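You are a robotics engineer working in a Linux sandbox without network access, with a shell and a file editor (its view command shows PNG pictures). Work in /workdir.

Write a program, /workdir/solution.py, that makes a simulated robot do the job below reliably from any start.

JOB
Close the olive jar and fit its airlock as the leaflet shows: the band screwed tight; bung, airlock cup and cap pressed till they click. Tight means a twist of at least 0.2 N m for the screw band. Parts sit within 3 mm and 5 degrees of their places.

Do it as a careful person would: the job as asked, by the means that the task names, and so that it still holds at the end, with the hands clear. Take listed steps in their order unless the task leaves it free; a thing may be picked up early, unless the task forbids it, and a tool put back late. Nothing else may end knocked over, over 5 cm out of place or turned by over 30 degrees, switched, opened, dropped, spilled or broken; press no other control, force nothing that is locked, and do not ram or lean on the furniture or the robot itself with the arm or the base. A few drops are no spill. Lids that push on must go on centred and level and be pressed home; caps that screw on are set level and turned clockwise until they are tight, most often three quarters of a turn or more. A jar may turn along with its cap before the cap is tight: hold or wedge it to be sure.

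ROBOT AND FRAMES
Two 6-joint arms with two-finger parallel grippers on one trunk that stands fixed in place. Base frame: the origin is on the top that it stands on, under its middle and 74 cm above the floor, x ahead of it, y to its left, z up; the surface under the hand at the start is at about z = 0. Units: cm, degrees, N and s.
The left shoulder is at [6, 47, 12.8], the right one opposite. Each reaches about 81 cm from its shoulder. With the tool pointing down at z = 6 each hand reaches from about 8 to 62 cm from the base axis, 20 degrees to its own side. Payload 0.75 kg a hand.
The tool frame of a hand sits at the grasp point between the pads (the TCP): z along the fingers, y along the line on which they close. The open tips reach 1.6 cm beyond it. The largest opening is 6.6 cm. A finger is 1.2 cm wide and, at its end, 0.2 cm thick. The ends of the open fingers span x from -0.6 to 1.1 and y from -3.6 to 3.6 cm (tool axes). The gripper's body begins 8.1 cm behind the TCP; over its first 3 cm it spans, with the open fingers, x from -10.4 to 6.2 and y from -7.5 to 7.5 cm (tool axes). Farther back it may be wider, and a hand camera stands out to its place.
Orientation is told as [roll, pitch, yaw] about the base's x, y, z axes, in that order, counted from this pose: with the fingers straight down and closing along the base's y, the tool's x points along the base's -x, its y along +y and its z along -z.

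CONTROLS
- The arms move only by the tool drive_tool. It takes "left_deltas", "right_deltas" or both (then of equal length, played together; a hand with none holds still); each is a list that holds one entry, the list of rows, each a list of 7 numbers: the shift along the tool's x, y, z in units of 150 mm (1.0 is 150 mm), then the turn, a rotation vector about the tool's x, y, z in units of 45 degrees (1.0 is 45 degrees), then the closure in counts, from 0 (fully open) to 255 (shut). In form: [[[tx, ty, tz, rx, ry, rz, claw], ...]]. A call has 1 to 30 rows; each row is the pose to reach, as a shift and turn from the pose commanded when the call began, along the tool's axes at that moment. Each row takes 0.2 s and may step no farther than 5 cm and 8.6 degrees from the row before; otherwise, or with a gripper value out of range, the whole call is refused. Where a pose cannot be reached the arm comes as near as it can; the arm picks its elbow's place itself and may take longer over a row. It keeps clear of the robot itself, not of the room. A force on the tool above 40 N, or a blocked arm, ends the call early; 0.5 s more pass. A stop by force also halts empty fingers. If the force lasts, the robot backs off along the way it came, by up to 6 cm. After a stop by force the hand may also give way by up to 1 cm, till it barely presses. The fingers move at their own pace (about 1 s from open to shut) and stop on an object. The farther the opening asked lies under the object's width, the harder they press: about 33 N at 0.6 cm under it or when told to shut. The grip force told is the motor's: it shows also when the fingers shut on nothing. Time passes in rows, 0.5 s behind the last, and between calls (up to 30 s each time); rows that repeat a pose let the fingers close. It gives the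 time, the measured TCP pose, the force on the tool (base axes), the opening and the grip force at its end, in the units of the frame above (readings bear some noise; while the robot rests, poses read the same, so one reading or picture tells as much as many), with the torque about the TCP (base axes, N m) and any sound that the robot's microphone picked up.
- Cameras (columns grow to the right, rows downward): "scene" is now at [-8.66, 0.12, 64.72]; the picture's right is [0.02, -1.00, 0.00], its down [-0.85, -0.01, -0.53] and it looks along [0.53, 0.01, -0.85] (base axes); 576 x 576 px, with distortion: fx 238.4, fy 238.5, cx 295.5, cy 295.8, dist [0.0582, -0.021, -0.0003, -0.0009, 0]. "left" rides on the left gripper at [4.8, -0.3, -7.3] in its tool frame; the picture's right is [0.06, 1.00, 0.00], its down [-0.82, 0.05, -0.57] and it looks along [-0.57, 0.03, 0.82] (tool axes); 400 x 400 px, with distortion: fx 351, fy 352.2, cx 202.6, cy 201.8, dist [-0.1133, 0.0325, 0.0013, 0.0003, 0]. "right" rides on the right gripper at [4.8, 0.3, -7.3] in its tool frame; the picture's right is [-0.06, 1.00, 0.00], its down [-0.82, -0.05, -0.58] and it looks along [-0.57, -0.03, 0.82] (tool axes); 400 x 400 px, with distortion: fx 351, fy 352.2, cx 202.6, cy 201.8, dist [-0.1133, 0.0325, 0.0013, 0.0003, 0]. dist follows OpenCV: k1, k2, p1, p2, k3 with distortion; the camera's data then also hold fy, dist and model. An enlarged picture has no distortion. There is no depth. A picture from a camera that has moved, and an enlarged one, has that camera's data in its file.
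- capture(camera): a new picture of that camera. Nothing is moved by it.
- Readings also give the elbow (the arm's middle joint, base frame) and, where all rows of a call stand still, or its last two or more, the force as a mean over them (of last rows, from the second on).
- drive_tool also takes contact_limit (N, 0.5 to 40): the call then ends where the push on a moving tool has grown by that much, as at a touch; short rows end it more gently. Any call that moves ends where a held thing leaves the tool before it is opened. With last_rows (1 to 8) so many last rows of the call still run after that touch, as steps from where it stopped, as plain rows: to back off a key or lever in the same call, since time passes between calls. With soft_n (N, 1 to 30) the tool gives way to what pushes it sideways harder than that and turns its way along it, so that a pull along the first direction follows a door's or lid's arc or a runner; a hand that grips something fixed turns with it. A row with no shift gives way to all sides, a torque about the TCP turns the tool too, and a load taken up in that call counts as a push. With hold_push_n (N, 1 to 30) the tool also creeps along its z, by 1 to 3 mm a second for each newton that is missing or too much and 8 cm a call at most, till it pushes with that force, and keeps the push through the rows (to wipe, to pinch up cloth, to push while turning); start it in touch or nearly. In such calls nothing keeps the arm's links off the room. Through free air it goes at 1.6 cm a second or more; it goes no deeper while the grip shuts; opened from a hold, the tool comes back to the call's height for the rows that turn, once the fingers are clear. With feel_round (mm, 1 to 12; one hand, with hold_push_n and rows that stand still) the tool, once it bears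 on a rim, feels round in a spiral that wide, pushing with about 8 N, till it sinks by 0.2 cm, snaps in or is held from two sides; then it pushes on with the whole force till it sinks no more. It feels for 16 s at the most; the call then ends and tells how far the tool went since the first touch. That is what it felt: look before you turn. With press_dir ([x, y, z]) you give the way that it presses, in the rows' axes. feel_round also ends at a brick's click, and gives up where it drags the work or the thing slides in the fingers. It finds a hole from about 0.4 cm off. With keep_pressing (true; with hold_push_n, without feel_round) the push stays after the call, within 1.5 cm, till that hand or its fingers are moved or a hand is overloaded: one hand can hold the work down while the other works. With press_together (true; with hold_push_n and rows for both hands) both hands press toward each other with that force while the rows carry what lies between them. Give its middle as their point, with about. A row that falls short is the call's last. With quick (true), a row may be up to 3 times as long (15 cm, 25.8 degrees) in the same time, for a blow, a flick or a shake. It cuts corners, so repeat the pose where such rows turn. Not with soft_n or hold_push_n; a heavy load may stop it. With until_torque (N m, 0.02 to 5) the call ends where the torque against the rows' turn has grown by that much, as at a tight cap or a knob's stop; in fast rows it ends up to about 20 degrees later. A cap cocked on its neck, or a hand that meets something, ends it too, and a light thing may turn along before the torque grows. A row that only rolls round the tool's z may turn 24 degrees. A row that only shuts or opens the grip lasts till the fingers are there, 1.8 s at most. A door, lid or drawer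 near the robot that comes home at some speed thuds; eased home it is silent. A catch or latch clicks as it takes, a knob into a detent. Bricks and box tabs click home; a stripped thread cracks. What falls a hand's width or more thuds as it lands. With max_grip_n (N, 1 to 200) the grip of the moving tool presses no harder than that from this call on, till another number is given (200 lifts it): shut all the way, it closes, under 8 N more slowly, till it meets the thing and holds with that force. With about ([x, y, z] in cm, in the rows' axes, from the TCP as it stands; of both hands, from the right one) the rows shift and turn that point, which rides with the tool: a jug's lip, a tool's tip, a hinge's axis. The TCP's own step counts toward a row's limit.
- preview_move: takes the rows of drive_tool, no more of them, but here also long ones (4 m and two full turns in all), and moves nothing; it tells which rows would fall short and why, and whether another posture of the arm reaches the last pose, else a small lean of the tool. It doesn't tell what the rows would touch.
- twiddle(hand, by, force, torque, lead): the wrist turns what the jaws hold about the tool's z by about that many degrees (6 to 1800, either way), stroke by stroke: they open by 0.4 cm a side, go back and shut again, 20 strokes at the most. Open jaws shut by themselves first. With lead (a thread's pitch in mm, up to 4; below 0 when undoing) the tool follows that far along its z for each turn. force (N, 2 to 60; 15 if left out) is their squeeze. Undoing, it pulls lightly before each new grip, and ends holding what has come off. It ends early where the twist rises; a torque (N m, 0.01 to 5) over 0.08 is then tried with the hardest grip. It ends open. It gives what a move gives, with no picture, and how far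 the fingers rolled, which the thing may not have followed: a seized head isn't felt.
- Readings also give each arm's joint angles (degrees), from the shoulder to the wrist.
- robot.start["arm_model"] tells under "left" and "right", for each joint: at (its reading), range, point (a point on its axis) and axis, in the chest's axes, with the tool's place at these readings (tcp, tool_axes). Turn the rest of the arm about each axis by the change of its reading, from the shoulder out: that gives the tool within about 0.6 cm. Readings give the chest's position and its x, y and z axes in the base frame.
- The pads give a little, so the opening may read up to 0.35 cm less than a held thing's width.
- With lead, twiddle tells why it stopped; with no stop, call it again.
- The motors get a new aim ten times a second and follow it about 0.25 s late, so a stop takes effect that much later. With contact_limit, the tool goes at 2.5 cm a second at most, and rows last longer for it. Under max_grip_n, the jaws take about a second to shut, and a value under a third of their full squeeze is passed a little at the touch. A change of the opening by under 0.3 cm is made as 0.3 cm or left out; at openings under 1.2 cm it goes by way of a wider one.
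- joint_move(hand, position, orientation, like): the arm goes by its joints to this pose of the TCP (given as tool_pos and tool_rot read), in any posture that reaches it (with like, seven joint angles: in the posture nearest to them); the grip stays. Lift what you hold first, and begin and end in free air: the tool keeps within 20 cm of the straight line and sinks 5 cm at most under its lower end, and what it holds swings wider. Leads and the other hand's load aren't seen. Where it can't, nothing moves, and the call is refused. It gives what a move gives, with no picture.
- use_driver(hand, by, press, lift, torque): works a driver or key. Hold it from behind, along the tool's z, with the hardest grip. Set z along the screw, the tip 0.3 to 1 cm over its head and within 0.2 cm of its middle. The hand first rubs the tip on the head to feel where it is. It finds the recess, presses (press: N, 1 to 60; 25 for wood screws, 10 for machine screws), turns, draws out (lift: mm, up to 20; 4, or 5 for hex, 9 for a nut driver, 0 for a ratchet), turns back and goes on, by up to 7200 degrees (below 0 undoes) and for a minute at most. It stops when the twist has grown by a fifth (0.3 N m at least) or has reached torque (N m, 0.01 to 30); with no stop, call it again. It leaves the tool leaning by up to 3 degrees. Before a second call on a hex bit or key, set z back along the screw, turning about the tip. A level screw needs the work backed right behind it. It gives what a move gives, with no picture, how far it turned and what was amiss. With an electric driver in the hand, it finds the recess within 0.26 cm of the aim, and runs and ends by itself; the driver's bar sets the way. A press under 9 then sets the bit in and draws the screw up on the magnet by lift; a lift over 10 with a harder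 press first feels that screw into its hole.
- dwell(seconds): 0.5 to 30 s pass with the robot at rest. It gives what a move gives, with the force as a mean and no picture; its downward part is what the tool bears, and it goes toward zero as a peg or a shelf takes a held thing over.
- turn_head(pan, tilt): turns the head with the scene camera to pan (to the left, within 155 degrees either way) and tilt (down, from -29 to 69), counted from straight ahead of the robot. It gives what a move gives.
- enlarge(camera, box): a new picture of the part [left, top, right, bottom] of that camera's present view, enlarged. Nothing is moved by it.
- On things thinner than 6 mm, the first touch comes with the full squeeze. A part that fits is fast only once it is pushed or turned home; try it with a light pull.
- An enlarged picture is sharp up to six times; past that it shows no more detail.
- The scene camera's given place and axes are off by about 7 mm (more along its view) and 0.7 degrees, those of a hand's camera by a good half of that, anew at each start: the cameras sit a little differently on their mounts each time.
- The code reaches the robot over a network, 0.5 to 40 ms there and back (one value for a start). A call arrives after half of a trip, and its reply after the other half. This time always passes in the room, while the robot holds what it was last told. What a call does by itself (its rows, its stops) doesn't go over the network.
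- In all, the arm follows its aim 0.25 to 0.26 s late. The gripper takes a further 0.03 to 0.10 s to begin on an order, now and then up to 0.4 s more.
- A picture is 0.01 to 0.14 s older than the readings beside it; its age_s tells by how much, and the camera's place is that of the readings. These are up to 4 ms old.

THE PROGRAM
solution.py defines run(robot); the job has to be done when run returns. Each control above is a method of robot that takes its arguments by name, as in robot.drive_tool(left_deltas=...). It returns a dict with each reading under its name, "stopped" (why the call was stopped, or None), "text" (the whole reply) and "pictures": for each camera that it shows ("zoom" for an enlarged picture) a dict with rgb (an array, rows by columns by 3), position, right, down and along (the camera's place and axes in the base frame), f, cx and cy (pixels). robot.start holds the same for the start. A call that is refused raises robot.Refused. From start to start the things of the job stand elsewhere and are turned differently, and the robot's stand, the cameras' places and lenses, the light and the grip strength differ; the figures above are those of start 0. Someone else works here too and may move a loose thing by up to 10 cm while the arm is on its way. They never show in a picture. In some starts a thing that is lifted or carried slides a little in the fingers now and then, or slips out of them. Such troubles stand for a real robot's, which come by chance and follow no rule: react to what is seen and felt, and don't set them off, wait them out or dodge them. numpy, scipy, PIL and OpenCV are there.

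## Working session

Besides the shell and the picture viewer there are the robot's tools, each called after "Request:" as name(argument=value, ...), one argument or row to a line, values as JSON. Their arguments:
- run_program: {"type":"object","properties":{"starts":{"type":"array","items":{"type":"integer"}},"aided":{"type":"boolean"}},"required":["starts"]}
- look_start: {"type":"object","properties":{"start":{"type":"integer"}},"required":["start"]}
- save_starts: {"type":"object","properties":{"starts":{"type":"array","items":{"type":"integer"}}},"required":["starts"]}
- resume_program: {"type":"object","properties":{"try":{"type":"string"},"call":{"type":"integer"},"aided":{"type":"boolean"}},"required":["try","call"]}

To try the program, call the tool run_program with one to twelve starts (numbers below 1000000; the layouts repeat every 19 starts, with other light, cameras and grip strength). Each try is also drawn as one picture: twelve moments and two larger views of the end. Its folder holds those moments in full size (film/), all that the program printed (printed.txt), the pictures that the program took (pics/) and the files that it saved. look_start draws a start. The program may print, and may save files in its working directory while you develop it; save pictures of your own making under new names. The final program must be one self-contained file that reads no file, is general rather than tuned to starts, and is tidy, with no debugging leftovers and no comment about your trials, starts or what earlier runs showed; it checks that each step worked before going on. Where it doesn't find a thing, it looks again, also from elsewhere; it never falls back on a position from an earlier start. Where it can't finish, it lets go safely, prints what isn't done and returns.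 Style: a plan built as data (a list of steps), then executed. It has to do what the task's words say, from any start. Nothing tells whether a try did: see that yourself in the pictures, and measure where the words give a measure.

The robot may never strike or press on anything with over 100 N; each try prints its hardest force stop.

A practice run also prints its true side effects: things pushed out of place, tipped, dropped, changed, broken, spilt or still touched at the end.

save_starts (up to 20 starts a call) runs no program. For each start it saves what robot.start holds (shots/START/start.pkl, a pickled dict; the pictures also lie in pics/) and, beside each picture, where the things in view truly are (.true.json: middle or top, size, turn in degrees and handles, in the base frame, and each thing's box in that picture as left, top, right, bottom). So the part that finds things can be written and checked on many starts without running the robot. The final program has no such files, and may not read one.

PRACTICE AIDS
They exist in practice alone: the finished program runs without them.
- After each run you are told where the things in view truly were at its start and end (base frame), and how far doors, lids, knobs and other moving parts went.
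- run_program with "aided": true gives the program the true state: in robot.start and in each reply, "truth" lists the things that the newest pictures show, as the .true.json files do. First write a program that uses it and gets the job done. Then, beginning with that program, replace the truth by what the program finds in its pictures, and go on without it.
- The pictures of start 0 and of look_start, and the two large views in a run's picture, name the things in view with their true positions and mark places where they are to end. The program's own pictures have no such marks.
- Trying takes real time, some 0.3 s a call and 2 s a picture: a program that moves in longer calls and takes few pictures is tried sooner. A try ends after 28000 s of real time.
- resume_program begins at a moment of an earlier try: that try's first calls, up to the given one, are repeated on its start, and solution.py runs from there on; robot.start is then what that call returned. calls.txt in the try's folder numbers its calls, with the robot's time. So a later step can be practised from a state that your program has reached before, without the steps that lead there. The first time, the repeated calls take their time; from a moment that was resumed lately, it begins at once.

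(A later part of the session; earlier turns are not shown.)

```bash
cd /workdir; wc -l src/*.py; cat src/h_job.py
```

```text
   73 src/a_head.py
   48 src/b_parts.py
  448 src/c_vision.py
  125 src/d_chart.py
  362 src/e_arm.py
  103 src/f_room.py
   87 src/g_plan.py
  655 src/h_job.py
 1901 total


# ---------------------------------------------------------------- the job

IN_VIEW = np.array([-1.0, 0.0, 7.5])    # where in the tool's frame an empty hand has what it looks at
TILTS = range(-40, 51, 5)               # how far the tool can lean just above the table
PLACE_LIMIT = 0.27                      # how far from its place a part may end
STROKE, SCREW_PUSH, SCREW_TORQUE, THREAD = 100.0, 10.0, 0.28, 450.0
JAR_RANGE = 53.5                        # how far from a shoulder the jar may stand for a hand to work upright on it
TROUBLES = 24


def backed(pose, distance):
    """The pose drawn back along the line of sight of the hand's camera."""
    return pose[0] - distance * pose[1] @ (-0.57, 0.0, 0.82), pose[1]


def stack_height(names):
    """How high the jar stands with those parts on it."""
    return max([SHAPES["jar"].height] + [PARTS[name].top for name in names])


def resting(body, slant):
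    """The body set on the table at a slant, under where it is."""
    laid = Body(body.parts, SHAPES[body.name].foot_height(slant) * UP, slanted(slant, bearing(body.axis)))
    return laid.moved(flat(body.middle - laid.middle))


class Job:
    def __init__(self, robot):
        self.link = Link(robot)
        self.hands = self.link.hands
        self.room = Room(self.hands)
        self.hold = None                # how the part in hand is held
        self.clicks = {}                # for each part brought to the jar: the clicks that had been heard till then
        self.descents, self.turned = 0, 0.0
        self.sightings = {}             # where each hand last saw the jar, for their readings differ
        self.offsets = {}               # how far each seated part is off the axis of what it sits on

    @property
    def jar(self):
        return self.room.things["jar"]

    def seat(self, part):
        return Body(((part.name, 0.0),), self.jar.at(part.seat))

    def stack(self, *names, proud=0.0):
        """The named things as they stand on the jar, the last of them so much above its seat."""
        feet = [(PARTS[name].seat if name in PARTS else 0.0) + proud * (name == names[-1]) for name in names]
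        return Body(tuple(zip(names, feet)), self.jar.pos)

    def nearest(self, point):
        return sorted(self.hands, key=lambda hand: np.linalg.norm(hand.shoulder - point))

    def remoteness(self, point):
        return min(sideways(hand.shoulder - point) for hand in self.hands)

    # -- choosing hands and grasps

    def grasp(self, hand, part, body, pitch, rise=5.0, spare=3.0, margin=0.0, suit=lambda axes: True):
        """The best tool axes that suit for holding the part at a pitch where the body is, or None."""
        best, most = None, -np.inf
        first = bearing(body.axis if sideways(body.axis) > 0.02 else body.pos - hand.shoulder)
        for azimuth in first + np.arange(0, 360, 180 if sideways(body.axis) > 0.4 else 15):
            axes = body.frame() @ tool_axes(azimuth, pitch)
            poses = [part.pose(body, axes, clear) for clear in (0.0, rise / 2, rise)]
            if any(hand.inverse(*pose, spare + hand.caution) is None for pose in poses[::-2]):
                continue
            joints = hand.inverse(*poses[0])
            touched = (part.name, None if body.loose else "jar")
            free = min(self.room.clearance(hand, pose, part.gape(body), touched, margin=margin) for pose in poses)
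            merit = min(free, 4.0) - 0.005 * abs(joints[5]) - 0.02 * abs(joints[3])
            if free > SAFE and merit > most and suit(axes):
                best, most = axes, merit
        return best

    def lookouts(self, hand, part, axes, margin=0.0):
        """Free poses near the jar from which the camera sees the jar's top past the held part."""
        x, y, z = part.past
        for at in ((x, y, z), (x, -y, z + 1.0), (x + 1.0, y / 2 + 2.0, z - 2.0), (x + 1.0, -y / 2 - 2.0, z - 2.0)):
            pose = hand.reaching(self.jar.at(self.room.stack_top), axes, at)
            if self.room.clearance(hand, pose, part.width, load=hand.load, margin=margin) > SAFE:
                yield pose

    def ways_to_seat(self, part):
        """Hands, pitches and tool axes with which the part can be set in its place, the best first.

        Ways that stretch an arm count only where there are no others."""
        def way(hand, pitch, spare):
            return hand, pitch, self.grasp(hand, part, self.seat(part), pitch, part.entry - part.seat + 2.0, spare,
                                           suit=lambda axes: any(self.lookouts(hand, part, axes, 0.5)))

        for spare in (4.0, 3.0, 2.0, 1.0, 0.0):
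            ways = [way(hand, pitch, spare) for pitch in part.pitches for hand in self.nearest(self.jar.pos)]
            if ways := [found for found in ways if found[2] is not None]:
                return ways
        raise Trouble(f"no hand can reach the place of the {part.name}")

    def free_spots(self, body, slant):
        """Ways to set the body on the table at a slant, clear of everything, the roomiest first."""
        grid = np.array([(x, y, 0.0) for x in range(10, 47, 5) for y in range(-35, 36, 5)])
        gaps = self.room.gaps(grid, [body.name])
        merit = np.minimum(gaps, 13.0) - 0.04 * np.linalg.norm(grid - body.middle, axis=1)
        for spot in grid[[i for i in np.argsort(-merit) if gaps[i] > 7.0]]:
            for azimuth in range(0, 360, 30 if slant else 360):
                yield resting(replace(body, axis=slanted(90.0, azimuth)), slant).moved_to(spot)

    def way_down(self, part, body, holders, takers=()):
        """How one of the holders, as (hand, pitch), can set the body down: as nearly as usual as may be, and where
        one of the takers can grasp it."""
        usual = SHAPES[part.name].rests[0]
        for slant in range(usual, 181, 5):
            able = [(hand, pitch) for hand, pitch in holders
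                    if any(TILTS[0] <= (pitch + side * slant + 180) % 360 - 180 <= TILTS[-1] for side in (1, -1))]
            for spot in self.free_spots(body, slant) if able else ():
                grasps = (self.grasp(hand, part, spot, pitch, spare=4.5, margin=1.0) for hand, pitch in takers)
                if not takers or any(axes is not None for axes in grasps):
                    for hand, pitch in able[:8]:
                        axes = self.grasp(hand, part, spot, pitch)
                        if axes is not None:
                            return hand, pitch, spot, axes
            if able and takers:
                break
        raise Trouble(f"no hand can bring the {part.name} to a better place")

    def ways_to_lift(self, body, margin):
        """For each hand and pitch with which the body can be taken as it lies: the tool axes."""
        hold = PARTS[body.name].suiting(body)
        pitches = dict.fromkeys((tilt + side * round(body.slant) + 180) % 360 - 180
                                for tilt in sorted(TILTS, key=abs) for side in (1, -1))
        grasps = {(hand, pitch): self.grasp(hand, hold, body, pitch, margin=margin)
                  for pitch in pitches for hand in self.hands}
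        return {holder: axes for holder, axes in grasps.items() if axes is not None}

    def way_to_screw(self, part):
        """The hand and the tool axes at the start of a stroke, tilted and turned aside as little as may be."""
        seat = self.seat(part).moved(part.short * UP)
        for tilt, aside in sorted(product(range(0, 45, 2), range(-90, 91, 30)), key=lambda w: w[0] + 0.1 * abs(w[1])):
            for hand in self.nearest(seat.pos):
                middle = bearing(seat.pos - hand.shoulder) + aside
                stroke = [tool_axes(middle + share * STROKE, tilt) for share in (0.5, 0.0, -0.5)]
                poses = [part.pose(seat, axes, clear) for axes in stroke for clear in (0.0, 3.0)]
                if all(hand.inverse(*pose, 1.8 + hand.caution / 2) is not None
                       and self.room.clearance(hand, pose, touched=["jar"]) > SAFE for pose in poses):
                    return hand, stroke[0]
        raise Trouble(f"no hand can turn the {part.name}")

    def way_to_push(self):
        """A hand, its poses and the goal for a push low on the glass that brings the jar nearer, or None.

        The outer face of an open finger pushes; it looks a little forward, for the finger is a wedge."""
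        def cost(way):
            crowding = max(radius + 4.5 - rest.gaps(here + way[None])[0], 0.0)
            length = max(0.1 * sideways(way), 0.6 * sideways(way) - 2.0)
            return max(self.remoteness(here + way), JAR_RANGE - 2.2) + length + 0.4 * crowding

        here, radius, rest = flat(self.jar.pos), SHAPES["glass"].radius, copy(self.room)
        rest.things = {name: body for name, body in self.room.things.items() if name != "jar"}
        least = min(radius + 1.0, rest.gaps(here[None])[0] - 0.3)
        ways = [far * heading(azimuth) for far in range(3, 14) for azimuth in range(0, 360, 10)]
        ways = [way for way in ways if self.remoteness(here + way) < self.remoteness(here) - 1.0
                and rest.gaps(np.linspace(here, here + way, 8)).min() > least]
        for way, hand, side, tilt in product(sorted(ways, key=cost), self.hands, (1, -1), (60, 70)):
            axes = tool_axes(bearing(way) - 72.0 * side, tilt)
            touch = here - radius * unit(way) + 6.0 * UP - axes @ (0.0, 4.2 * side, -0.9)
            poses = [(touch + far * unit(way), axes) for far in np.linspace(-3.0, sideways(way) + 0.3, 4)]
            if all(hand.inverse(*pose, 2.5) is not None and rest.clearance(hand, pose) > SAFE for pose in poses):
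                return hand, poses, here + way
        return None

    # -- getting about

    def travel(self, hand, goal):
        for other in self.hands:
            if other is not hand:
                self.park(other)
        high = hand.reaching(goal[0] + 2.0 * UP, goal[1])
        hand.play(self.room.route(hand, high) + line(high, (goal[0], high[1]), 0.8))

    def park(self, hand):
        if not hand.parked:
            hand.play(self.room.route(hand, hand.home))

    # -- looking

    def head_charts(self, places):
        """Charts of the whole table and of the parts of it round the places."""
        whole = View(self.link.picture("scene"))
        whole.white = table_white(whole)
        boxes = [frame_round(whole.project([(x, y, 0.0)]), whole.size, 200) for x, y in places]
        return [Chart(whole)] + [Chart(View(self.link.picture("scene", box), whole.white)) for box in boxes]

    def hand_charts(self, places):
        """Charts of the table round the places, one after the other, as a hand sees it from high above."""
        for place in (np.array([x, y, 0.0]) for x, y in places):
            hand = self.nearest(place)[0]
            way = flat(place - hand.shoulder)
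            out = np.clip(sideways(way) - 2.0, 22.0, 42.0)
            tilt = np.degrees(np.arctan2(sideways(way) - out + 5.0, 35.0)) - 23.0
            self.travel(hand, (flat(hand.shoulder) + out * unit(way) + 30.0 * UP, tool_axes(bearing(way), tilt)))
            yield Chart(hand.view())

    def survey(self):
        """Chart the table from the head: the jar, the things in the way and the parts that lie loose."""
        for hand in self.hands:
            self.park(hand)
        whole, *near = self.head_charts([(24.0, y) for y in (0.0, 28.0, -28.0)])
        known = [flat(self.jar.pos)] if self.room.things else []
        nearby = [place + far * heading(a) for place in known for far in (4.5, 9.0) for a in range(0, 360, 40)]
        from_above = (([chart], known) for chart in self.hand_charts([(25, 0), (40, 10), (40, -10)]))
        for charts, places in chain([([whole, *near], known), ([whole], nearby)], from_above):
            jars = [jar for chart in charts for jar in chart.jars(places) if self.room.on_table(jar.pos, 6.0)]
            if jars:
                break
        else:
            raise Trouble("the jar is not to be seen")
        jar = max(jars, key=lambda body: body.support)
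        self.sightings = {hand: pos for hand, pos in self.sightings.items() if sideways(pos - jar.pos) < 2.5}
        holders = [column for chart in near for column in chart.holder() if self.room.on_table(column, 2.0)]
        self.room.fixtures = np.reshape(whole.leaflet() + holders, (-1, 4))
        self.room.things = {"jar": jar}
        self.room.things.update(sorted_out([body for chart in near for body in chart.parts(PARTS, self.room)]))

    def find(self, name):
        """Where the part lies; if that is not known, the head looks to the table's ends and the hands all over it."""
        def charts():
            yield from self.head_charts([(x, y) for x in (6.0, 48.0) for y in (30.0, -30.0)])[1:]
            yield from self.hand_charts([1.4 * self.jar.pos[:2], *product((12, 42), (12, -12, 40, -40))])

        for chart in charts() if name not in self.room.things else ():
            seen = chart.parts(ORDER[ORDER.index(name):], self.room)
            self.room.things = {**sorted_out(seen), **self.room.things}
            if name in self.room.things:
                break
        if name not in self.room.things:
            self.room.in_vain.clear()
            raise Trouble(f"the {name} is nowhere to be seen")
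        return self.room.things[name]

    @staticmethod
    def sight(hand, body, reach, lean):
        """Measure a body near where it is expected, and what the hand holds, in one picture; gives body and view."""
        points = [spread(body.hull(), 0.8 * reach + 0.2)] + ([spread(hand.held.hull(), 0.5)] if hand.load else [])
        view = hand.view(np.vstack(points))
        held = [hand.refit_load(view)] if hand.load else []
        seen = fit(view, body, reach, min(0.6 * reach, 1.0), lean, held)
        if body.name == "jar" and reach >= 1.0:
            seen = off_thread(view, seen, lean, held)
        elif len(body.parts) > 1 and lean > 1.0 and seen.support < 0.7:
            guesses = [body.moved(0.0, turn(4.0 * heading(a)), body.at(body.span[1])) for a in range(0, 360, 90)]
            other = max((fit(view, guess, reach, 0.6, lean, held) for guess in guesses), key=lambda found: found.credit)
            seen = other if other.credit > seen.credit + 0.15 else seen
        return seen, view

    def note_jar(self, hand, stack):
        """Take the jar's place from a sighting of what is stacked on it, and the tool's lean from its axis."""
        self.jar.pos = self.sightings[hand] = hand.level(stack).pos
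        return replace(stack, pos=self.jar.pos, axis=UP)

    def recognise(self, hand, body):
        """A part as a first close look shows it, which may be elsewhere or the other way round than was thought."""
        seen, view = self.sight(hand, body, 3.0, 4.0 if body.loose and not body.upset else 5.0)
< truncated lines 273-367 >
...= body = hand.level(confirmed(body)) if usual else confirmed(body)
            if sideways(body.axis) > 0.5:
                axes = turn((bearing(body.axis) - bearing(before.axis)) * UP) @ axes
            goal = part.pose(body, axes)[0]
            if reach and sideways(goal - hand.pos) < 0.13 and np.linalg.norm(turn_vector(axes @ hand.axes.T)) < 2.0:
                break
            hand.stroke(*part.pose(body, axes, rise))
        hand.shift(goal + 0.15 * UP - hand.pos, 0.6)
        hand.grip(0.0, part.force)
        if hand.opening < 0.5 * part.width - 0.2:
            raise Trouble(f"the fingers have missed the {part.name}")
        hand.held, self.hold = body, part
        del self.room.things[part.name]
        self.room.in_vain.clear()
        hand.shift(5.0 * UP)
        hand.refit_load(hand.view(spread(hand.held.hull(), 0.9)))
        return body

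    @staticmethod
    def carrying(hand, body, axes, clear=0.0):
        """The pose near the given axes that brings the held part to where the body is, raised by clear."""
        axes = turn(swing(axes @ hand.load.axis, body.axis)) @ axes
        return body.pos - axes @ hand.load.pos + clear * UP, axes

    def set_down(self, hand, part, spot, axes):
        """Put the held part on the table; a flat one that comes down on its edge is drawn along until it lies."""
        pos, axes = self.carrying(hand, spot, axes)
        self.travel(hand, (pos + 4.0 * UP, axes))
        hand.settle(pos + 1.5 * UP, axes, 0.5)
        shape, way = SHAPES[part.name], [(pos - 0.8 * UP, axes)]
        if shape.radius > 0.75 * shape.height and 20.0 < spot.slant < 115.0:
            back = -heading(bearing(spot.axis))
            sink = shape.foot_height(spot.slant) + part.pinch * (spot.axis[2] - 1.0) - 0.3
            way = [(pos + 0.7 * UP, axes), (pos + 2.5 * back - 0.7 * UP, axes),
                   (pos + 4.0 * back - sink * UP, turn(swing(axes[:, 2], -UP) / 2) @ axes)]
        for pose in way:
            for _ in range(2):
                stopped = hand.play(line(hand.pose, pose, 0.3), contact_limit=8.0)["stopped"]
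                if not stopped or hand.pos[2] < pos[2] + 0.7:
                    break
        self.room.things[part.name] = resting(hand.held, spot.slant)
        hand.let_go(2.2)
        hand.shift(6.0 * UP)

    def relay(self, wanted):
        """Bring a part nearer to being seated: right way up, or within reach of a hand that can seat it.

        If no hand can get at it, a part that lies in the way is moved, or else the fingers go in very close."""
        neighbours = [(other, 0.0) for name, other in self.room.things.items() if name in PARTS and other.loose
                      and 0.0 < sideways(other.middle - wanted.middle) < 8.0]
        for body, margin in [(wanted, 0.0), *neighbours, (wanted, -0.6), (wanted, -1.3)]:
            if grasps := self.ways_to_lift(body, margin):
                break
        else:
            raise Trouble(f"no hand can get at the {wanted.name}")
        hold = PARTS[body.name].suiting(body)
        takers = [] if body.upset else [way[:2] for way in self.ways_to_seat(hold)[:6]]
        hand, pitch, spot, axes = self.way_down(hold, body, grasps, takers)
        if lay := self.take(hand, hold, grasps[hand, pitch]):
            table = lay.loose * (lay.pos[2] - resting(lay, lay.slant).pos[2])
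            self.set_down(hand, hold, spot.moved(table * UP), axes)
            if body.upset:
                self.survey()

    def fetch(self, part):
        """Take the part with a grasp that can seat it, by way of other places if need be; gives hand and axes."""
        for _ in range(7):
            body = self.find(part.name)
            self.room.in_vain.append(body.middle)
            ways = [] if body.upset else self.ways_to_seat(part)
            ways = ((hand, self.grasp(hand, part, body, pitch), axes) for hand, pitch, axes in ways)
            hand, axes, seat_axes = next((way for way in ways if way[1] is not None), (None, None, None))
            if not hand:
                self.relay(body)
            elif self.take(hand, part, axes):
                return hand, seat_axes
        raise Trouble(f"no grasp can seat the {part.name}")

    def approach(self, hand, part, axes):
        """Bring the held part near the jar and find the jar's top; a doubtful sighting calls for another."""
        self.jar.pos = self.sightings.get(hand, self.jar.pos)
        for pose in self.lookouts(hand, part, axes):
            self.travel(hand, pose)
            seen = self.sight(hand, self.stack(*part.sits_on), 3.0, 1.5)[0]
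            if seen.support > 0.55:
                expected, self.jar.pos = self.jar.pos, hand.level(seen).pos
                if seen.support > 0.75 or np.linalg.norm(self.jar.pos - expected) < 2.0:
                    return
        raise Trouble(f"the place of the {part.name} is not to be seen")

    def align(self, hand, part, axes, bias):
        """Bring the held part into line just above its entry, less a bias; gives how far it is above its seat."""
        stack = self.stack(*part.sits_on)
        hand.settle(*backed(self.carrying(hand, stack, axes, part.entry + part.look[0]), part.look[1]), 0.2)
        stack, view = self.sight(hand, stack, 1.0, 1.5)
        mate = refine(view, replace(confirmed(stack), parts=stack.parts[-1:]), 0.05,
                      [hand.held, replace(stack, parts=stack.parts[:-1])][:len(stack.parts)], (0.3, 0.3, 0.01))
        offset = np.clip(flat(mate.pos - stack.pos), -0.15, 0.15) - bias
        stack = hand.level(stack)
        for within in np.linspace(0.07, 0.16, 7):
            hand.settle(*self.carrying(hand, stack.moved(offset), axes, part.entry + part.hover), 0.05)
            stack = self.note_jar(hand, confirmed(self.sight(hand, stack, 0.4, 0.1)[0], 0.4))
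            miss = hand.held.pos - stack.at(part.seat) - offset
            if sideways(miss) < within:
                break
        if sideways(miss) > 0.5:
            raise Trouble(f"the {part.name} does not come into line with its place")
        return miss[2]

    def insert(self, part):
        """Fetch a part, lower it into its place and let go of it.

        If it ends off the axis, the next aim allows for that; if it catches on a rim, the next aim is a new one."""
        hand, axes = self.fetch(part)
        self.clicks[part.name] = self.link.clicks
        self.room.stack_top = stack_height(ORDER[:ORDER.index(part.name)])
        self.approach(hand, part, axes)
        grasp, bias = hand.load, np.zeros(3)
        for _ in range(6):
            self.descents += 1
            hand.bear_down(self.align(hand, part, axes, bias) - part.short, part.push)
            _, miss, slant = self.gauge(hand, part)
            hand.ease()
            if miss[2] > part.proud and part.feel:
                hand.feel(part.feel)
                _, miss, slant = self.gauge(hand, part)
            if miss[2] < part.proud and sideways(miss) < part.play and slant < part.askew + 5.0:
                hand.let_go(part.release)
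                self.room.stack_top = max(self.room.stack_top, part.top)
                hand.shift((self.jar.at(self.room.stack_top)[2] + 1.5 - hand.fingers().middle[2]) * UP, 0.8)
                return
            bias = bias + 0.7 * flat(miss) if miss[2] < part.proud else 0.09 * heading(137.5 * self.descents)
            hand.shift((part.entry + 1.5 - part.seat - miss[2]) * UP, 0.8)
            if angle(grasp.axis, hand.load.axis) > 20.0 or (hand.load.pos - grasp.pos) @ grasp.axis > 0.7:
                break
        raise Trouble(f"the {part.name} does not go into its place")

    def press(self, hand, body, spot, opening, force, drag=None):
        """Press with the finger tips on a spot, told in the body's frame, and drag it if told how.

        Gives whether the tips stayed on the spot."""
        axes = hand.axes

        def pose_over(target, clear=1.5):
            return target.pos + target.frame() @ spot + clear * UP - FINGER_TIP * axes[:, 2], axes

        hand.grip(opening)
        body = self.hover(hand, body, pose_over, 0.12)
        hand.bear_down(hand.pos[2] - pose_over(body, -0.2)[0][2], force)
        stayed = hand.pos[2] > pose_over(body, -0.6)[0][2]
        if drag:
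            drag()
        hand.ease()
        hand.shift(2.0 * UP, 0.8)
        hand.stroke(*pose_over(body, 2.5))
        return stayed

    def bring_near(self):
        """If the jar stands too far out, slide it nearer, for it is too heavy to lift."""
        for _ in range(4):
            way = self.way_to_push() if self.remoteness(self.jar.pos) > JAR_RANGE else None
            if not way:
                return
            hand, poses, goal = way
            hand.claw = 0.0
            self.travel(hand, poses[0])
            hand.play(line(poses[0], poses[-1], 0.5))
            hand.play(line(hand.pose, poses[0], 1.0))
            self.jar.pos, self.sightings = goal, {}
            self.survey()

    # -- the steps of the plan

    def put(self, part):
        """Set a part in its place, unless it is there."""
        if part.name not in self.clicks or part.name in self.room.things or not self.in_place(part):
            self.turned = 0.0
            self.insert(part)
            if not self.in_place(part):
                raise Trouble(f"the {part.name} does not lie in its place")

    def flatten(self, part):
        """Press a part down, then again where it stands high; where it rides on the rim it is dragged off it."""
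        hand, top = self.come_over(part), SHAPES[part.name].height * UP
        self.press(hand, self.seat(part), top, part.tips, 12.0)
        for force in (8.0, 10.0, 12.0, 14.0, None):
            body, _, slant = self.gauge(hand, part)
            if confirmed(body) and slant < (1.5 if force else 3.0):
                return
            if force:
                low = unit(flat(body.axis))
                drag = partial(hand.shift, 0.05 * force * low, 0.1) if slant > 4.5 else None
                self.press(hand, body, top - part.aside * low, 0.0, force, drag)
                hand.grip(part.tips)
        self.room.things[part.name] = body
        self.insert(part)
        raise Trouble(f"the {part.name} had to be set in anew")

    def centre(self, part):
        """Drag a part until it hangs near the jar's axis and near that of the stack, which is a little off it.

        Little of the part shows, so the hand aims by the stack."""
        hand, stack = self.come_over(part), self.stack(*part.sits_on)
        offset = self.offsets[part.sits_on[0]]
        offset = unit(offset) * min(sideways(offset), 0.15)
        for limit in np.linspace(0.7 * PLACE_LIMIT, PLACE_LIMIT, 8):
            stack, view = self.sight(hand, stack, 0.6, 1.5)
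            seat = Body(((part.name, 0.0),), confirmed(stack).at(part.seat), stack.axis)
            miss = flat(confirmed(fit(view, seat, 0.6, 0.05, 0.05, [stack])).pos - seat.pos)
            if max(sideways(miss), sideways(miss + offset)) < limit:
                return
            stack, way = self.note_jar(hand, stack), -miss - offset / 2
            low_corner = 0.5 * np.tanh(-20.0 * hand.axes[2, 0]) * hand.axes[:, 0]
            self.press(hand, stack, part.top * UP + miss + way / 2 - low_corner, 0.0, 1.0, partial(hand.nudge, way))
        raise Trouble(f"the {part.name} hangs off the axis")

    def click(self, part):
        """Press a part until its click is heard, harder after each press that did not slide off."""
        force, top = 8.0, SHAPES[part.name].height * UP
        while self.link.clicks == self.clicks[part.name]:
            if force > 26.0:
                raise Trouble(f"the {part.name} does not click")
            force += 3.5 if self.press(self.come_over(part), self.seat(part), top, part.tips, force) else 1.0

    def screw(self, part):
        """Turn the band clockwise, stroke by stroke, pressing the jar on the table so that it stays put.

        It is tight when it has gone down its thread and a fresh stroke meets the torque at once."""
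        hand, axes = self.way_to_screw(part)
        self.jar.pos = self.sightings.get(hand, self.jar.pos)
        body = self.seat(part).moved(part.short * UP)
        hand.claw = 0.0
        self.travel(hand, hand.reaching(body.middle, axes, IN_VIEW))
        body = hand.level(confirmed(self.sight(hand, body, 2.5, 3.0)[0]))
        for _ in range(15):
            hand.play(line(hand.pose, part.pose(body, axes, 3.0), 3.0))
            body = self.hover(hand, body, lambda band: part.pose(band, axes, 2.2), 0.15)
            hand.bear_down(hand.pos[2] - part.pose(body, axes)[0][2])
            hand.grip(0.0)
            hand.bear_down(0.0, SCREW_PUSH)
            went, resisted = hand.twist(body.at(part.pinch), STROKE, SCREW_TORQUE)
            self.turned += went
            hand.ease()
            hand.grip(FULL_OPENING)
            hand.shift(3.0 * UP, 0.8)
            if resisted and went < 20.0 and self.turned > THREAD:
                return
        raise Trouble(f"the {part.name} does not get tight")

    # -- running the plan

    def withdraw(self):
        """Get the hands clear and empty."""
        for hand in self.hands:
            if not hand.parked and self.room.things:
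                hand.retreat()
            if hand.load:
                pitch = round(np.degrees(np.arctan2(-hand.load.axis[0], -hand.load.axis[2])))
                self.set_down(hand, self.hold, *self.way_down(self.hold, hand.held, [(hand, pitch)])[2:])

    def start_afresh(self, plan, step):
        """Chart the table anew; gives the step that puts the part now due, or an earlier one that has come off."""
        self.withdraw()
        self.survey()
        for hand in self.hands:
            if not hand.calibrated:
                hand.calibrate()
        self.bring_near()
        due = ORDER.index(plan[step][1])
        while due and ORDER[due - 1] in self.room.things and not self.in_place(PARTS[ORDER[due - 1]]):
            due -= 1
        return plan.index(("put", ORDER[due]))

    def execute(self, plan):
        """Work through the steps, starting afresh after each trouble; gives those that are not done."""
        step = 0
        for _ in range(TROUBLES):
            try:
                step = self.start_afresh(plan, step)
                for action, name in plan[step:]:
                    getattr(self, action)(PARTS[name])
                    step += 1
                break
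            except Trouble as trouble:
                print(f"{' '.join(plan[step])}: {trouble}")
        for _ in range(4):
            try:
                self.withdraw()
                for hand in self.hands:
                    self.park(hand)
                break
            except Trouble as trouble:
                print(f"withdrawing: {trouble}")
        return plan[step:]


def run(robot):
    left = Job(robot).execute(PLAN)
    print("not done: " + ", ".join(" ".join(step) for step in left) if left else "done")
```

```bash
cd /workdir; cat src/a_head.py src/b_parts.py src/g_plan.py
```

```text
"""Close the olive jar and fit its airlock, in the order of the leaflet.

Every part is a surface of revolution.  Its pose is found by fitting the edges of its model to a
picture.  The hand's camera sees the held part and its seat at once, so the errors of the arm's
readings drop out of the alignment.  Units: cm, degrees, N.
"""
from contextlib import suppress
from copy import copy
from dataclasses import dataclass, field, replace
from functools import partial
from itertools import chain, product

import cv2
import numpy as np
from scipy.ndimage import map_coordinates
from scipy.spatial.transform import Rotation

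UP = np.array([0.0, 0.0, 1.0])


# ---------------------------------------------------------------- geometry

def unit(v):
    v = np.asarray(v, float)
    return v / np.maximum(np.linalg.norm(v, axis=-1, keepdims=True), 1e-12)


def turn(vector):
    """Rotation matrix of a rotation vector in degrees."""
    return Rotation.from_rotvec(np.radians(vector)).as_matrix()


def turn_vector(matrix):
    return np.degrees(Rotation.from_matrix(matrix).as_rotvec())


def angle(a, b):
    return float(np.degrees(np.arctan2(np.linalg.norm(np.cross(a, b)), np.dot(a, b))))


def swing(a, b):
    """Smallest rotation vector that takes direction a to direction b."""
    return unit(np.cross(a, b)) * angle(a, b)


def heading(degrees):
    return np.array([np.cos(np.radians(degrees)), np.sin(np.radians(degrees)), 0.0])


def slanted(slant, azimuth):
    """The direction so many degrees from upright, towards an azimuth."""
    return np.cos(np.radians(slant)) * UP + np.sin(np.radians(slant)) * heading(azimuth)


def bearing(v):
    return float(np.degrees(np.arctan2(v[1], v[0])))


def flat(v):
    return np.asarray(v, float) * (1, 1, 0)


def sideways(v):
    return float(np.hypot(v[0], v[1]))


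def spread(points, reach):
    return np.vstack([points + step for step in np.vstack([np.eye(3), -np.eye(3)]) * reach])


def ramp(x, low, high):
    return np.clip((x - low) / (high - low), 0.0, 1.0)

# ---------------------------------------------------------------- the parts

@dataclass(frozen=True)
class Shape:
    """A part as it looks."""
    profile: tuple              # closed and counter-clockwise, as (radius, height)
    tint: tuple                 # logs against the table: red over green, blue over green, least brightness
    rests: tuple = (0,)         # slants of its axis with which it can rest on a level top, the usual one first
    ovals: tuple = (0.0,)       # shares of its width by which it may give in a grip

    @property
    def radius(self):
        return max(r for r, _ in self.profile)

    @property
    def height(self):
        return max(z for _, z in self.profile)

    def foot_height(self, slant):
        """How high its foot is when it touches a level top at that slant."""
        return max(r * np.sin(np.radians(slant)) - z * np.cos(np.radians(slant)) for r, z in self.profile)


SHAPES = {
    "glass": Shape(((0, 0), (5.3, 0), (5.75, 0.5), (5.75, 11.3), (4.9, 12.9), (2.6, 14.2), (2.6, 16.5), (0, 16.5)),
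                   (-0.13, 0.1, -1.6)),
    "jar": Shape(((2.27, 16.49), (2.6, 16.49), (2.6, 16.5), (2.27, 16.5)), (-0.13, 0.33, -0.35)),
    "weight": Shape(((0, 0), (1.95, 0), (2.1, 0.15), (2.1, 0.9), (0.7, 0.9), (0.7, 1.7), (0.9, 1.86), (0.9, 2.5),
                     (0.75, 2.65), (0, 2.65)),
                    (-0.42, 0.76, -1.6), (0, 127, 180)),
    "seal": Shape(((1.88, 0), (2.08, 0), (2.18, 0.1), (2.18, 0.6), (2.6, 0.6), (2.6, 0.8), (1.88, 0.8)),
                  (0.55, -0.55, -1.6), (0, 180)),
    "lid": Shape(((0.95, 0), (1.7, 0), (1.82, 0.12), (1.82, 0.6), (2.6, 0.6), (2.6, 0.78), (1.29, 0.78), (1.29, 2.2),
                  (1.05, 2.2), (0.95, 2.1)),
                 (-0.13, 0.28, -1.6), (0, 133, 180)),
    "band": Shape(((2.72, 0), (3.0, 0), (3.0, 1.68), (2.88, 1.8), (2.2, 1.8), (2.2, 1.61), (2.72, 1.61)),
                  (0.18, -0.8, -1.6), (0, 90, 180)),
    "bung": Shape(((0.48, 0), (0.8, 0), (0.92, 0.2), (0.92, 1.2), (1.4, 1.2), (1.4, 2.5), (1.3, 2.6), (0.615, 2.6),
                   (0.48, 2.465)),
                  (1.05, 0.0, -1.6), (0, 64, 90, 180), (0.0, 0.07, 0.14, 0.2)),
    "cup": Shape(((0, 0), (0.32, 0), (0.44, 0.12), (0.44, 1.8), (1.72, 1.8), (1.8, 1.88), (1.8, 7.02), (1.67, 7.02),
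                  (1.61, 6.96), (1.61, 2.0), (0, 2.0)),
                 (-0.21, 0.35, -1.6), (90, 180)),
    "float": Shape(((0.945, 0), (1.1, 0), (1.1, 3.27), (0.97, 3.4), (0, 3.4), (0, 3.2), (0.945, 3.2)),
                   (0.01, -0.98, -1.6), (0, 90, 180)),
    "cap": Shape(((1.85, 0), (2.09, 0), (2.09, 1.13), (2.02, 1.2), (0, 1.2), (0, 1.0), (1.85, 1.0)),
                 (-0.98, -0.45, -1.6), (0, 90, 180)),
}


# ---------------------------------------------------------------- the plan

@dataclass(frozen=True)
class Part:
    """How a part is held and where it belongs."""
    name: str
    seat: float                 # height of its foot above the jar's when it is home
    entry: float                # the same where it first meets what lies below
    sits_on: tuple              # what the camera aims by; it goes into or over the last of them
    pinch: float                # where the pads take it, above its foot
    width: float                # how wide it is there
    force: float                # the grip
    upset: tuple                # pinch, width and grip when it has fallen over
    push: float = 0.0           # the push with which it is set in
    feel: float = 0.0           # how many mm wide the hand feels round if it catches on a rim
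    short: float = 0.0          # how far above its seat the hand stops
    proud: float = 0.4          # how high it may still stand when it is let go
    play: float = 0.4           # how far off the axis it may be then
    astray: float = 0.45        # how far off the axis it may be once it is let go
    askew: float = 8.0          # how far from upright it may be then
    release: float = 1.0        # how far the fingers open to let it go
    tips: float = 0.0           # the opening with which the finger tips press on its top
    bore: float = 0.0           # its inner radius, if it is held by its wall
    bite: float = 0.4           # how far the finger tips pass the pinch
    past: tuple = (0.5, 3.3, 11.0)      # where in the tool's frame the camera sees the jar's top past it
    look: tuple = (1.6, 0.0)            # how far above its entry and how far back it waits for a close look
    hover: float = 0.45                 # how far above its entry it is brought into line
    pitches: tuple = (15, 20, 25, 30, 10, 5, 0)     # angles between its axis and the tool, the best first

    @property
    def top(self):
        return self.seat + SHAPES[self.name].height

    @property
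    def aside(self):
        """The pinch's distance from its axis."""
        return self.bore and self.bore + self.width / 2

    def suiting(self, body):
        """The hold for the way the body lies."""
        return replace(self, **dict(zip(("pinch", "width", "force"), self.upset))) if body.upset else self

    def gape(self, body):
        """How far the fingers open to take the body: only a little where it lies down in something."""
        sunk = not body.loose and body.at(self.pinch)[2] < self.entry
        return min(self.width + (self.release if sunk else 2.2), FULL_OPENING)

    def pose(self, body, axes, clear=0.0):
        """The TCP's pose for holding the body, raised by clear."""
        pinch = body.at(self.pinch) + self.aside * axes[:, 1]
        return pinch - (FINGER_TIP - self.bite) * axes[:, 2] + clear * UP, axes


PARTS = {part.name: part for part in (
    Part("weight", 13.08, 16.5, ("jar",), 1.9, 1.8, 30.0, (0.45, 4.2, 8.0),
         proud=0.6, play=0.2, astray=0.28, askew=5.0, release=0.6, pitches=(5, 10, 15, 0, 20, 25)),
    Part("seal", 15.9, 16.5, ("jar",), 0.75, 0.72, 8.0, (0.22, 0.3, 15.0),
         push=6.0, proud=1.0, play=0.45, askew=12.0, release=0.8, tips=4.2, bore=1.88),
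    Part("lid", 16.1, 16.7, ("seal",), 1.65, 2.58, 30.0, (0.69, 5.2, 8.0),
         push=4.0, feel=2.0, proud=0.15, play=0.3, askew=3.5),
    Part("band", 15.27, 16.9, ("seal", "lid"), 0.85, 6.0, 30.0, (0.45, 6.0, 15.0),
         feel=3.0, short=0.65, proud=0.92, play=0.3, askew=5.0, past=(-3.0, 0.0, 6.5),
         pitches=(5, 0, 10, -10, -15, -20, 15, 20, 25)),
    Part("bung", 17.1, 18.3, ("band", "lid"), 1.9, 2.8, 30.0, (1.7, 2.8, 8.0),
         feel=4.0, short=0.55, proud=0.85, askew=12.0, tips=1.7),
    Part("cup", 17.9, 19.7, ("bung",), 2.45, 3.6, 15.0, (2.6, 3.6, 8.0),
         short=0.1, proud=1.2, play=0.7, astray=0.9, release=1.5, tips=3.15, bite=0.8,
         past=(-1.0, 4.5, 11.0), look=(0.6, 2.0), pitches=(55, 60)),
    Part("float", 20.35, 24.9, ("bung", "cup"), 3.1, 2.2, 8.0, (2.0, 2.2, 8.0),
         short=2.15, proud=2.8, play=0.13, astray=0.8, release=0.4),
    Part("cap", 23.98, 24.9, ("bung", "cup"), 0.8, 4.18, 8.0, (0.3, 4.18, 8.0),
         push=3.0, proud=0.7, tips=2.5, hover=1.25),
)}
ORDER = list(PARTS)

PLAN = [
    ("put", "weight"),
    ("put", "seal"), ("flatten", "seal"),
    ("put", "lid"),
    ("put", "band"), ("screw", "band"),
    ("put", "bung"), ("click", "bung"),
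    ("put", "cup"), ("click", "cup"),
    ("put", "float"), ("centre", "float"),
    ("put", "cap"), ("click", "cap"),
]
```

```bash
cd /workdir; sed -n 268,372p src/h_job.py
```

```text
        elif body.loose and seen.detail < 0.5:
            flipped = fit(view, seen.moved(0.0, turn((180.0, 0.0, 0.0))), 1.5, 1.0, 4.0)
            seen = flipped if flipped.credit > seen.credit + 0.1 else seen
        if not body.loose and seen.support < 0.75:
            guesses = [seen.moved(step) for step in spread(np.zeros(3), 0.8)]
            seen = max([seen] + [fit(view, guess, 1.5, 1.0, 5.0) for guess in guesses], key=lambda found: found.credit)
        if body.loose and (seen.support < 0.75 or seen.detail < 0.5):
            charted = Chart(hand.view()).parts([body.name], self.room)
            sightings = [(seen, view)] + [self.sight(hand, other, 1.5, 4.0) for other in charted]
            seen = max(sightings, key=lambda s: s[0].credit + fill(s[1], s[0]) + 0.1 * (s[0] is seen))[0]
        return confirmed(seen, 0.55)

    def hover(self, hand, body, pose_over, within):
        """Look and move until the hand waits at its pose over the body; gives the body as last seen."""
        for reach in (1.2, 0.6, 0.6, 0.6):
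            hand.settle(*pose_over(body), within / 2)
            body = confirmed(self.sight(hand, body, reach, 1.0)[0])
            if sideways(pose_over(body)[0] - hand.pos) < within:
                break
        return body

    def gauge(self, hand, part):
        """The part as it is on the jar, how far that is from its seat and how far from upright.

        What it sits on is measured in the same picture, if that shows well; a part that then seems to be
        under its seat is nearer to the camera than it seems."""
        body, stack = hand.held or self.seat(part), self.stack(*part.sits_on)
        view = hand.view(np.vstack([spread(body.hull(), 0.8 if hand.load else 1.5), spread(stack.hull(), 0.5)]))
        if hand.load:
            body = hand.refit_load(view, [stack])
        else:
            raised = body.moved((part.entry - part.seat) * UP)
            guesses = [body, raised] + [raised.moved(0.0, turn(20.0 * heading(a))) for a in range(0, 360, 90)]
            body = best_fit(view, guesses, 0.8, 12.0, [stack])
            body.support *= fill(view, body, [stack]) > 0.4
        seen = fit(view, stack, 0.5, 0.3, 0.5, [body])
        if seen.support > 0.7 and fill(view, seen, [body]) > 0.7:
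            stack, ray = seen, body.middle - view.eye
            body = body.moved(ray * max(stack.at(part.seat)[2] - body.pos[2], 0.0) / min(ray[2], -1.0))
        return body, body.pos - stack.at(part.seat), angle(body.axis, stack.axis)

    def come_over(self, part):
        """Have an empty hand look down on a part's place on the jar from close by."""
        hand = min(self.hands, key=lambda near: np.linalg.norm(near.pos - self.jar.at(part.top)))
        if hand.axes[2, 2] < -0.8 and np.linalg.norm(hand.pos - self.jar.at(part.top)) < 10.0:
            hand.stroke(*hand.pose)
            return hand
        hand = self.nearest(self.jar.pos)[0]
        self.jar.pos, height = self.sightings.get(hand, self.jar.pos), max(part.top, self.room.stack_top)
        axes = hand.reaching(self.jar.at(height + 8.0), tool_axes(bearing(self.jar.pos - hand.shoulder), 15.0))[1]
        self.travel(hand, hand.reaching(self.jar.at(height), axes, IN_VIEW))
        for reach in (2.5, 0.8):
            seen, view = self.sight(hand, self.stack(*part.sits_on, part.name), reach, 0.05)
            if seen.support < 0.6:
                stacks = (self.stack(*part.sits_on, part.name, proud=0.9), self.stack(*part.sits_on))
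                raised, bare = (fit(view, stack, reach, 1.0, 0.05) for stack in stacks)
                seen = max(seen, raised, bare, key=lambda stack: stack.support - 0.15 * (stack is bare))
            self.note_jar(hand, confirmed(seen, 0.25))
            if reach > 1.0:
                hand.settle(self.jar.at(height + 4.0), axes, 0.3)
        return hand

    def in_place(self, part):
        """Whether the part is where it belongs; if it lies askew on the jar, the room is told so."""
        body, miss, slant = self.gauge(self.come_over(part), part)
        if body.support > 0.5:
            if miss[2] < part.proud and sideways(miss) < part.astray and slant < part.askew:
                self.offsets[part.name] = flat(miss)
                return True
            self.room.things.setdefault(part.name, body)
        return False

    # -- handling a part

    def take(self, hand, part, axes):
        """Pick the part up and give it as it lay; gives None if it lies otherwise than was thought."""
        body = self.room.things[part.name]
        rise = body.hull()[:, 2].max() - body.at(part.pinch)[2] + part.bite + 0.7
        hand.claw = 255.0 * (1 - part.gape(body) / FULL_OPENING)
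        looks = [hand.reaching(body.at(part.pinch), axes, far * IN_VIEW + (rise - 1.5) * UP) for far in (1, 0.7, 0.4)]
        self.travel(hand, max(looks, key=lambda pose: min(self.room.clearance(hand, pose), SAFE)))
        usual = body.loose and not body.upset
        for reach in (None, 1.0, 0.6, 0.6, 0.6):
            before = body
            body = self.sight(hand, body, reach, reach if usual else 5.0)[0] if reach else self.recognise(hand, body)
            if angle(body.axis, before.axis) > 25.0 or sideways(body.middle - before.middle) > 3.0:
                rest = min(SHAPES[part.name].rests, key=lambda slant: abs(slant - body.slant))
                self.room.things[part.name] = resting(body, rest) if body.loose else body
                return None
            self.room.things[part.name] = body = hand.level(confirmed(body)) if usual else confirmed(body)
            if sideways(body.axis) > 0.5:
                axes = turn((bearing(body.axis) - bearing(before.axis)) * UP) @ axes
            goal = part.pose(body, axes)[0]
            if reach and sideways(goal - hand.pos) < 0.13 and np.linalg.norm(turn_vector(axes @ hand.axes.T)) < 2.0:
                break
            hand.stroke(*part.pose(body, axes, rise))
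        hand.shift(goal + 0.15 * UP - hand.pos, 0.6)
        hand.grip(0.0, part.force)
        if hand.opening < 0.5 * part.width - 0.2:
            raise Trouble(f"the fingers have missed the {part.name}")
        hand.held, self.hold = body, part
        del self.room.things[part.name]
        self.room.in_vain.clear()
        hand.shift(5.0 * UP)
        hand.refit_load(hand.view(spread(hand.held.hull(), 0.9)))
```

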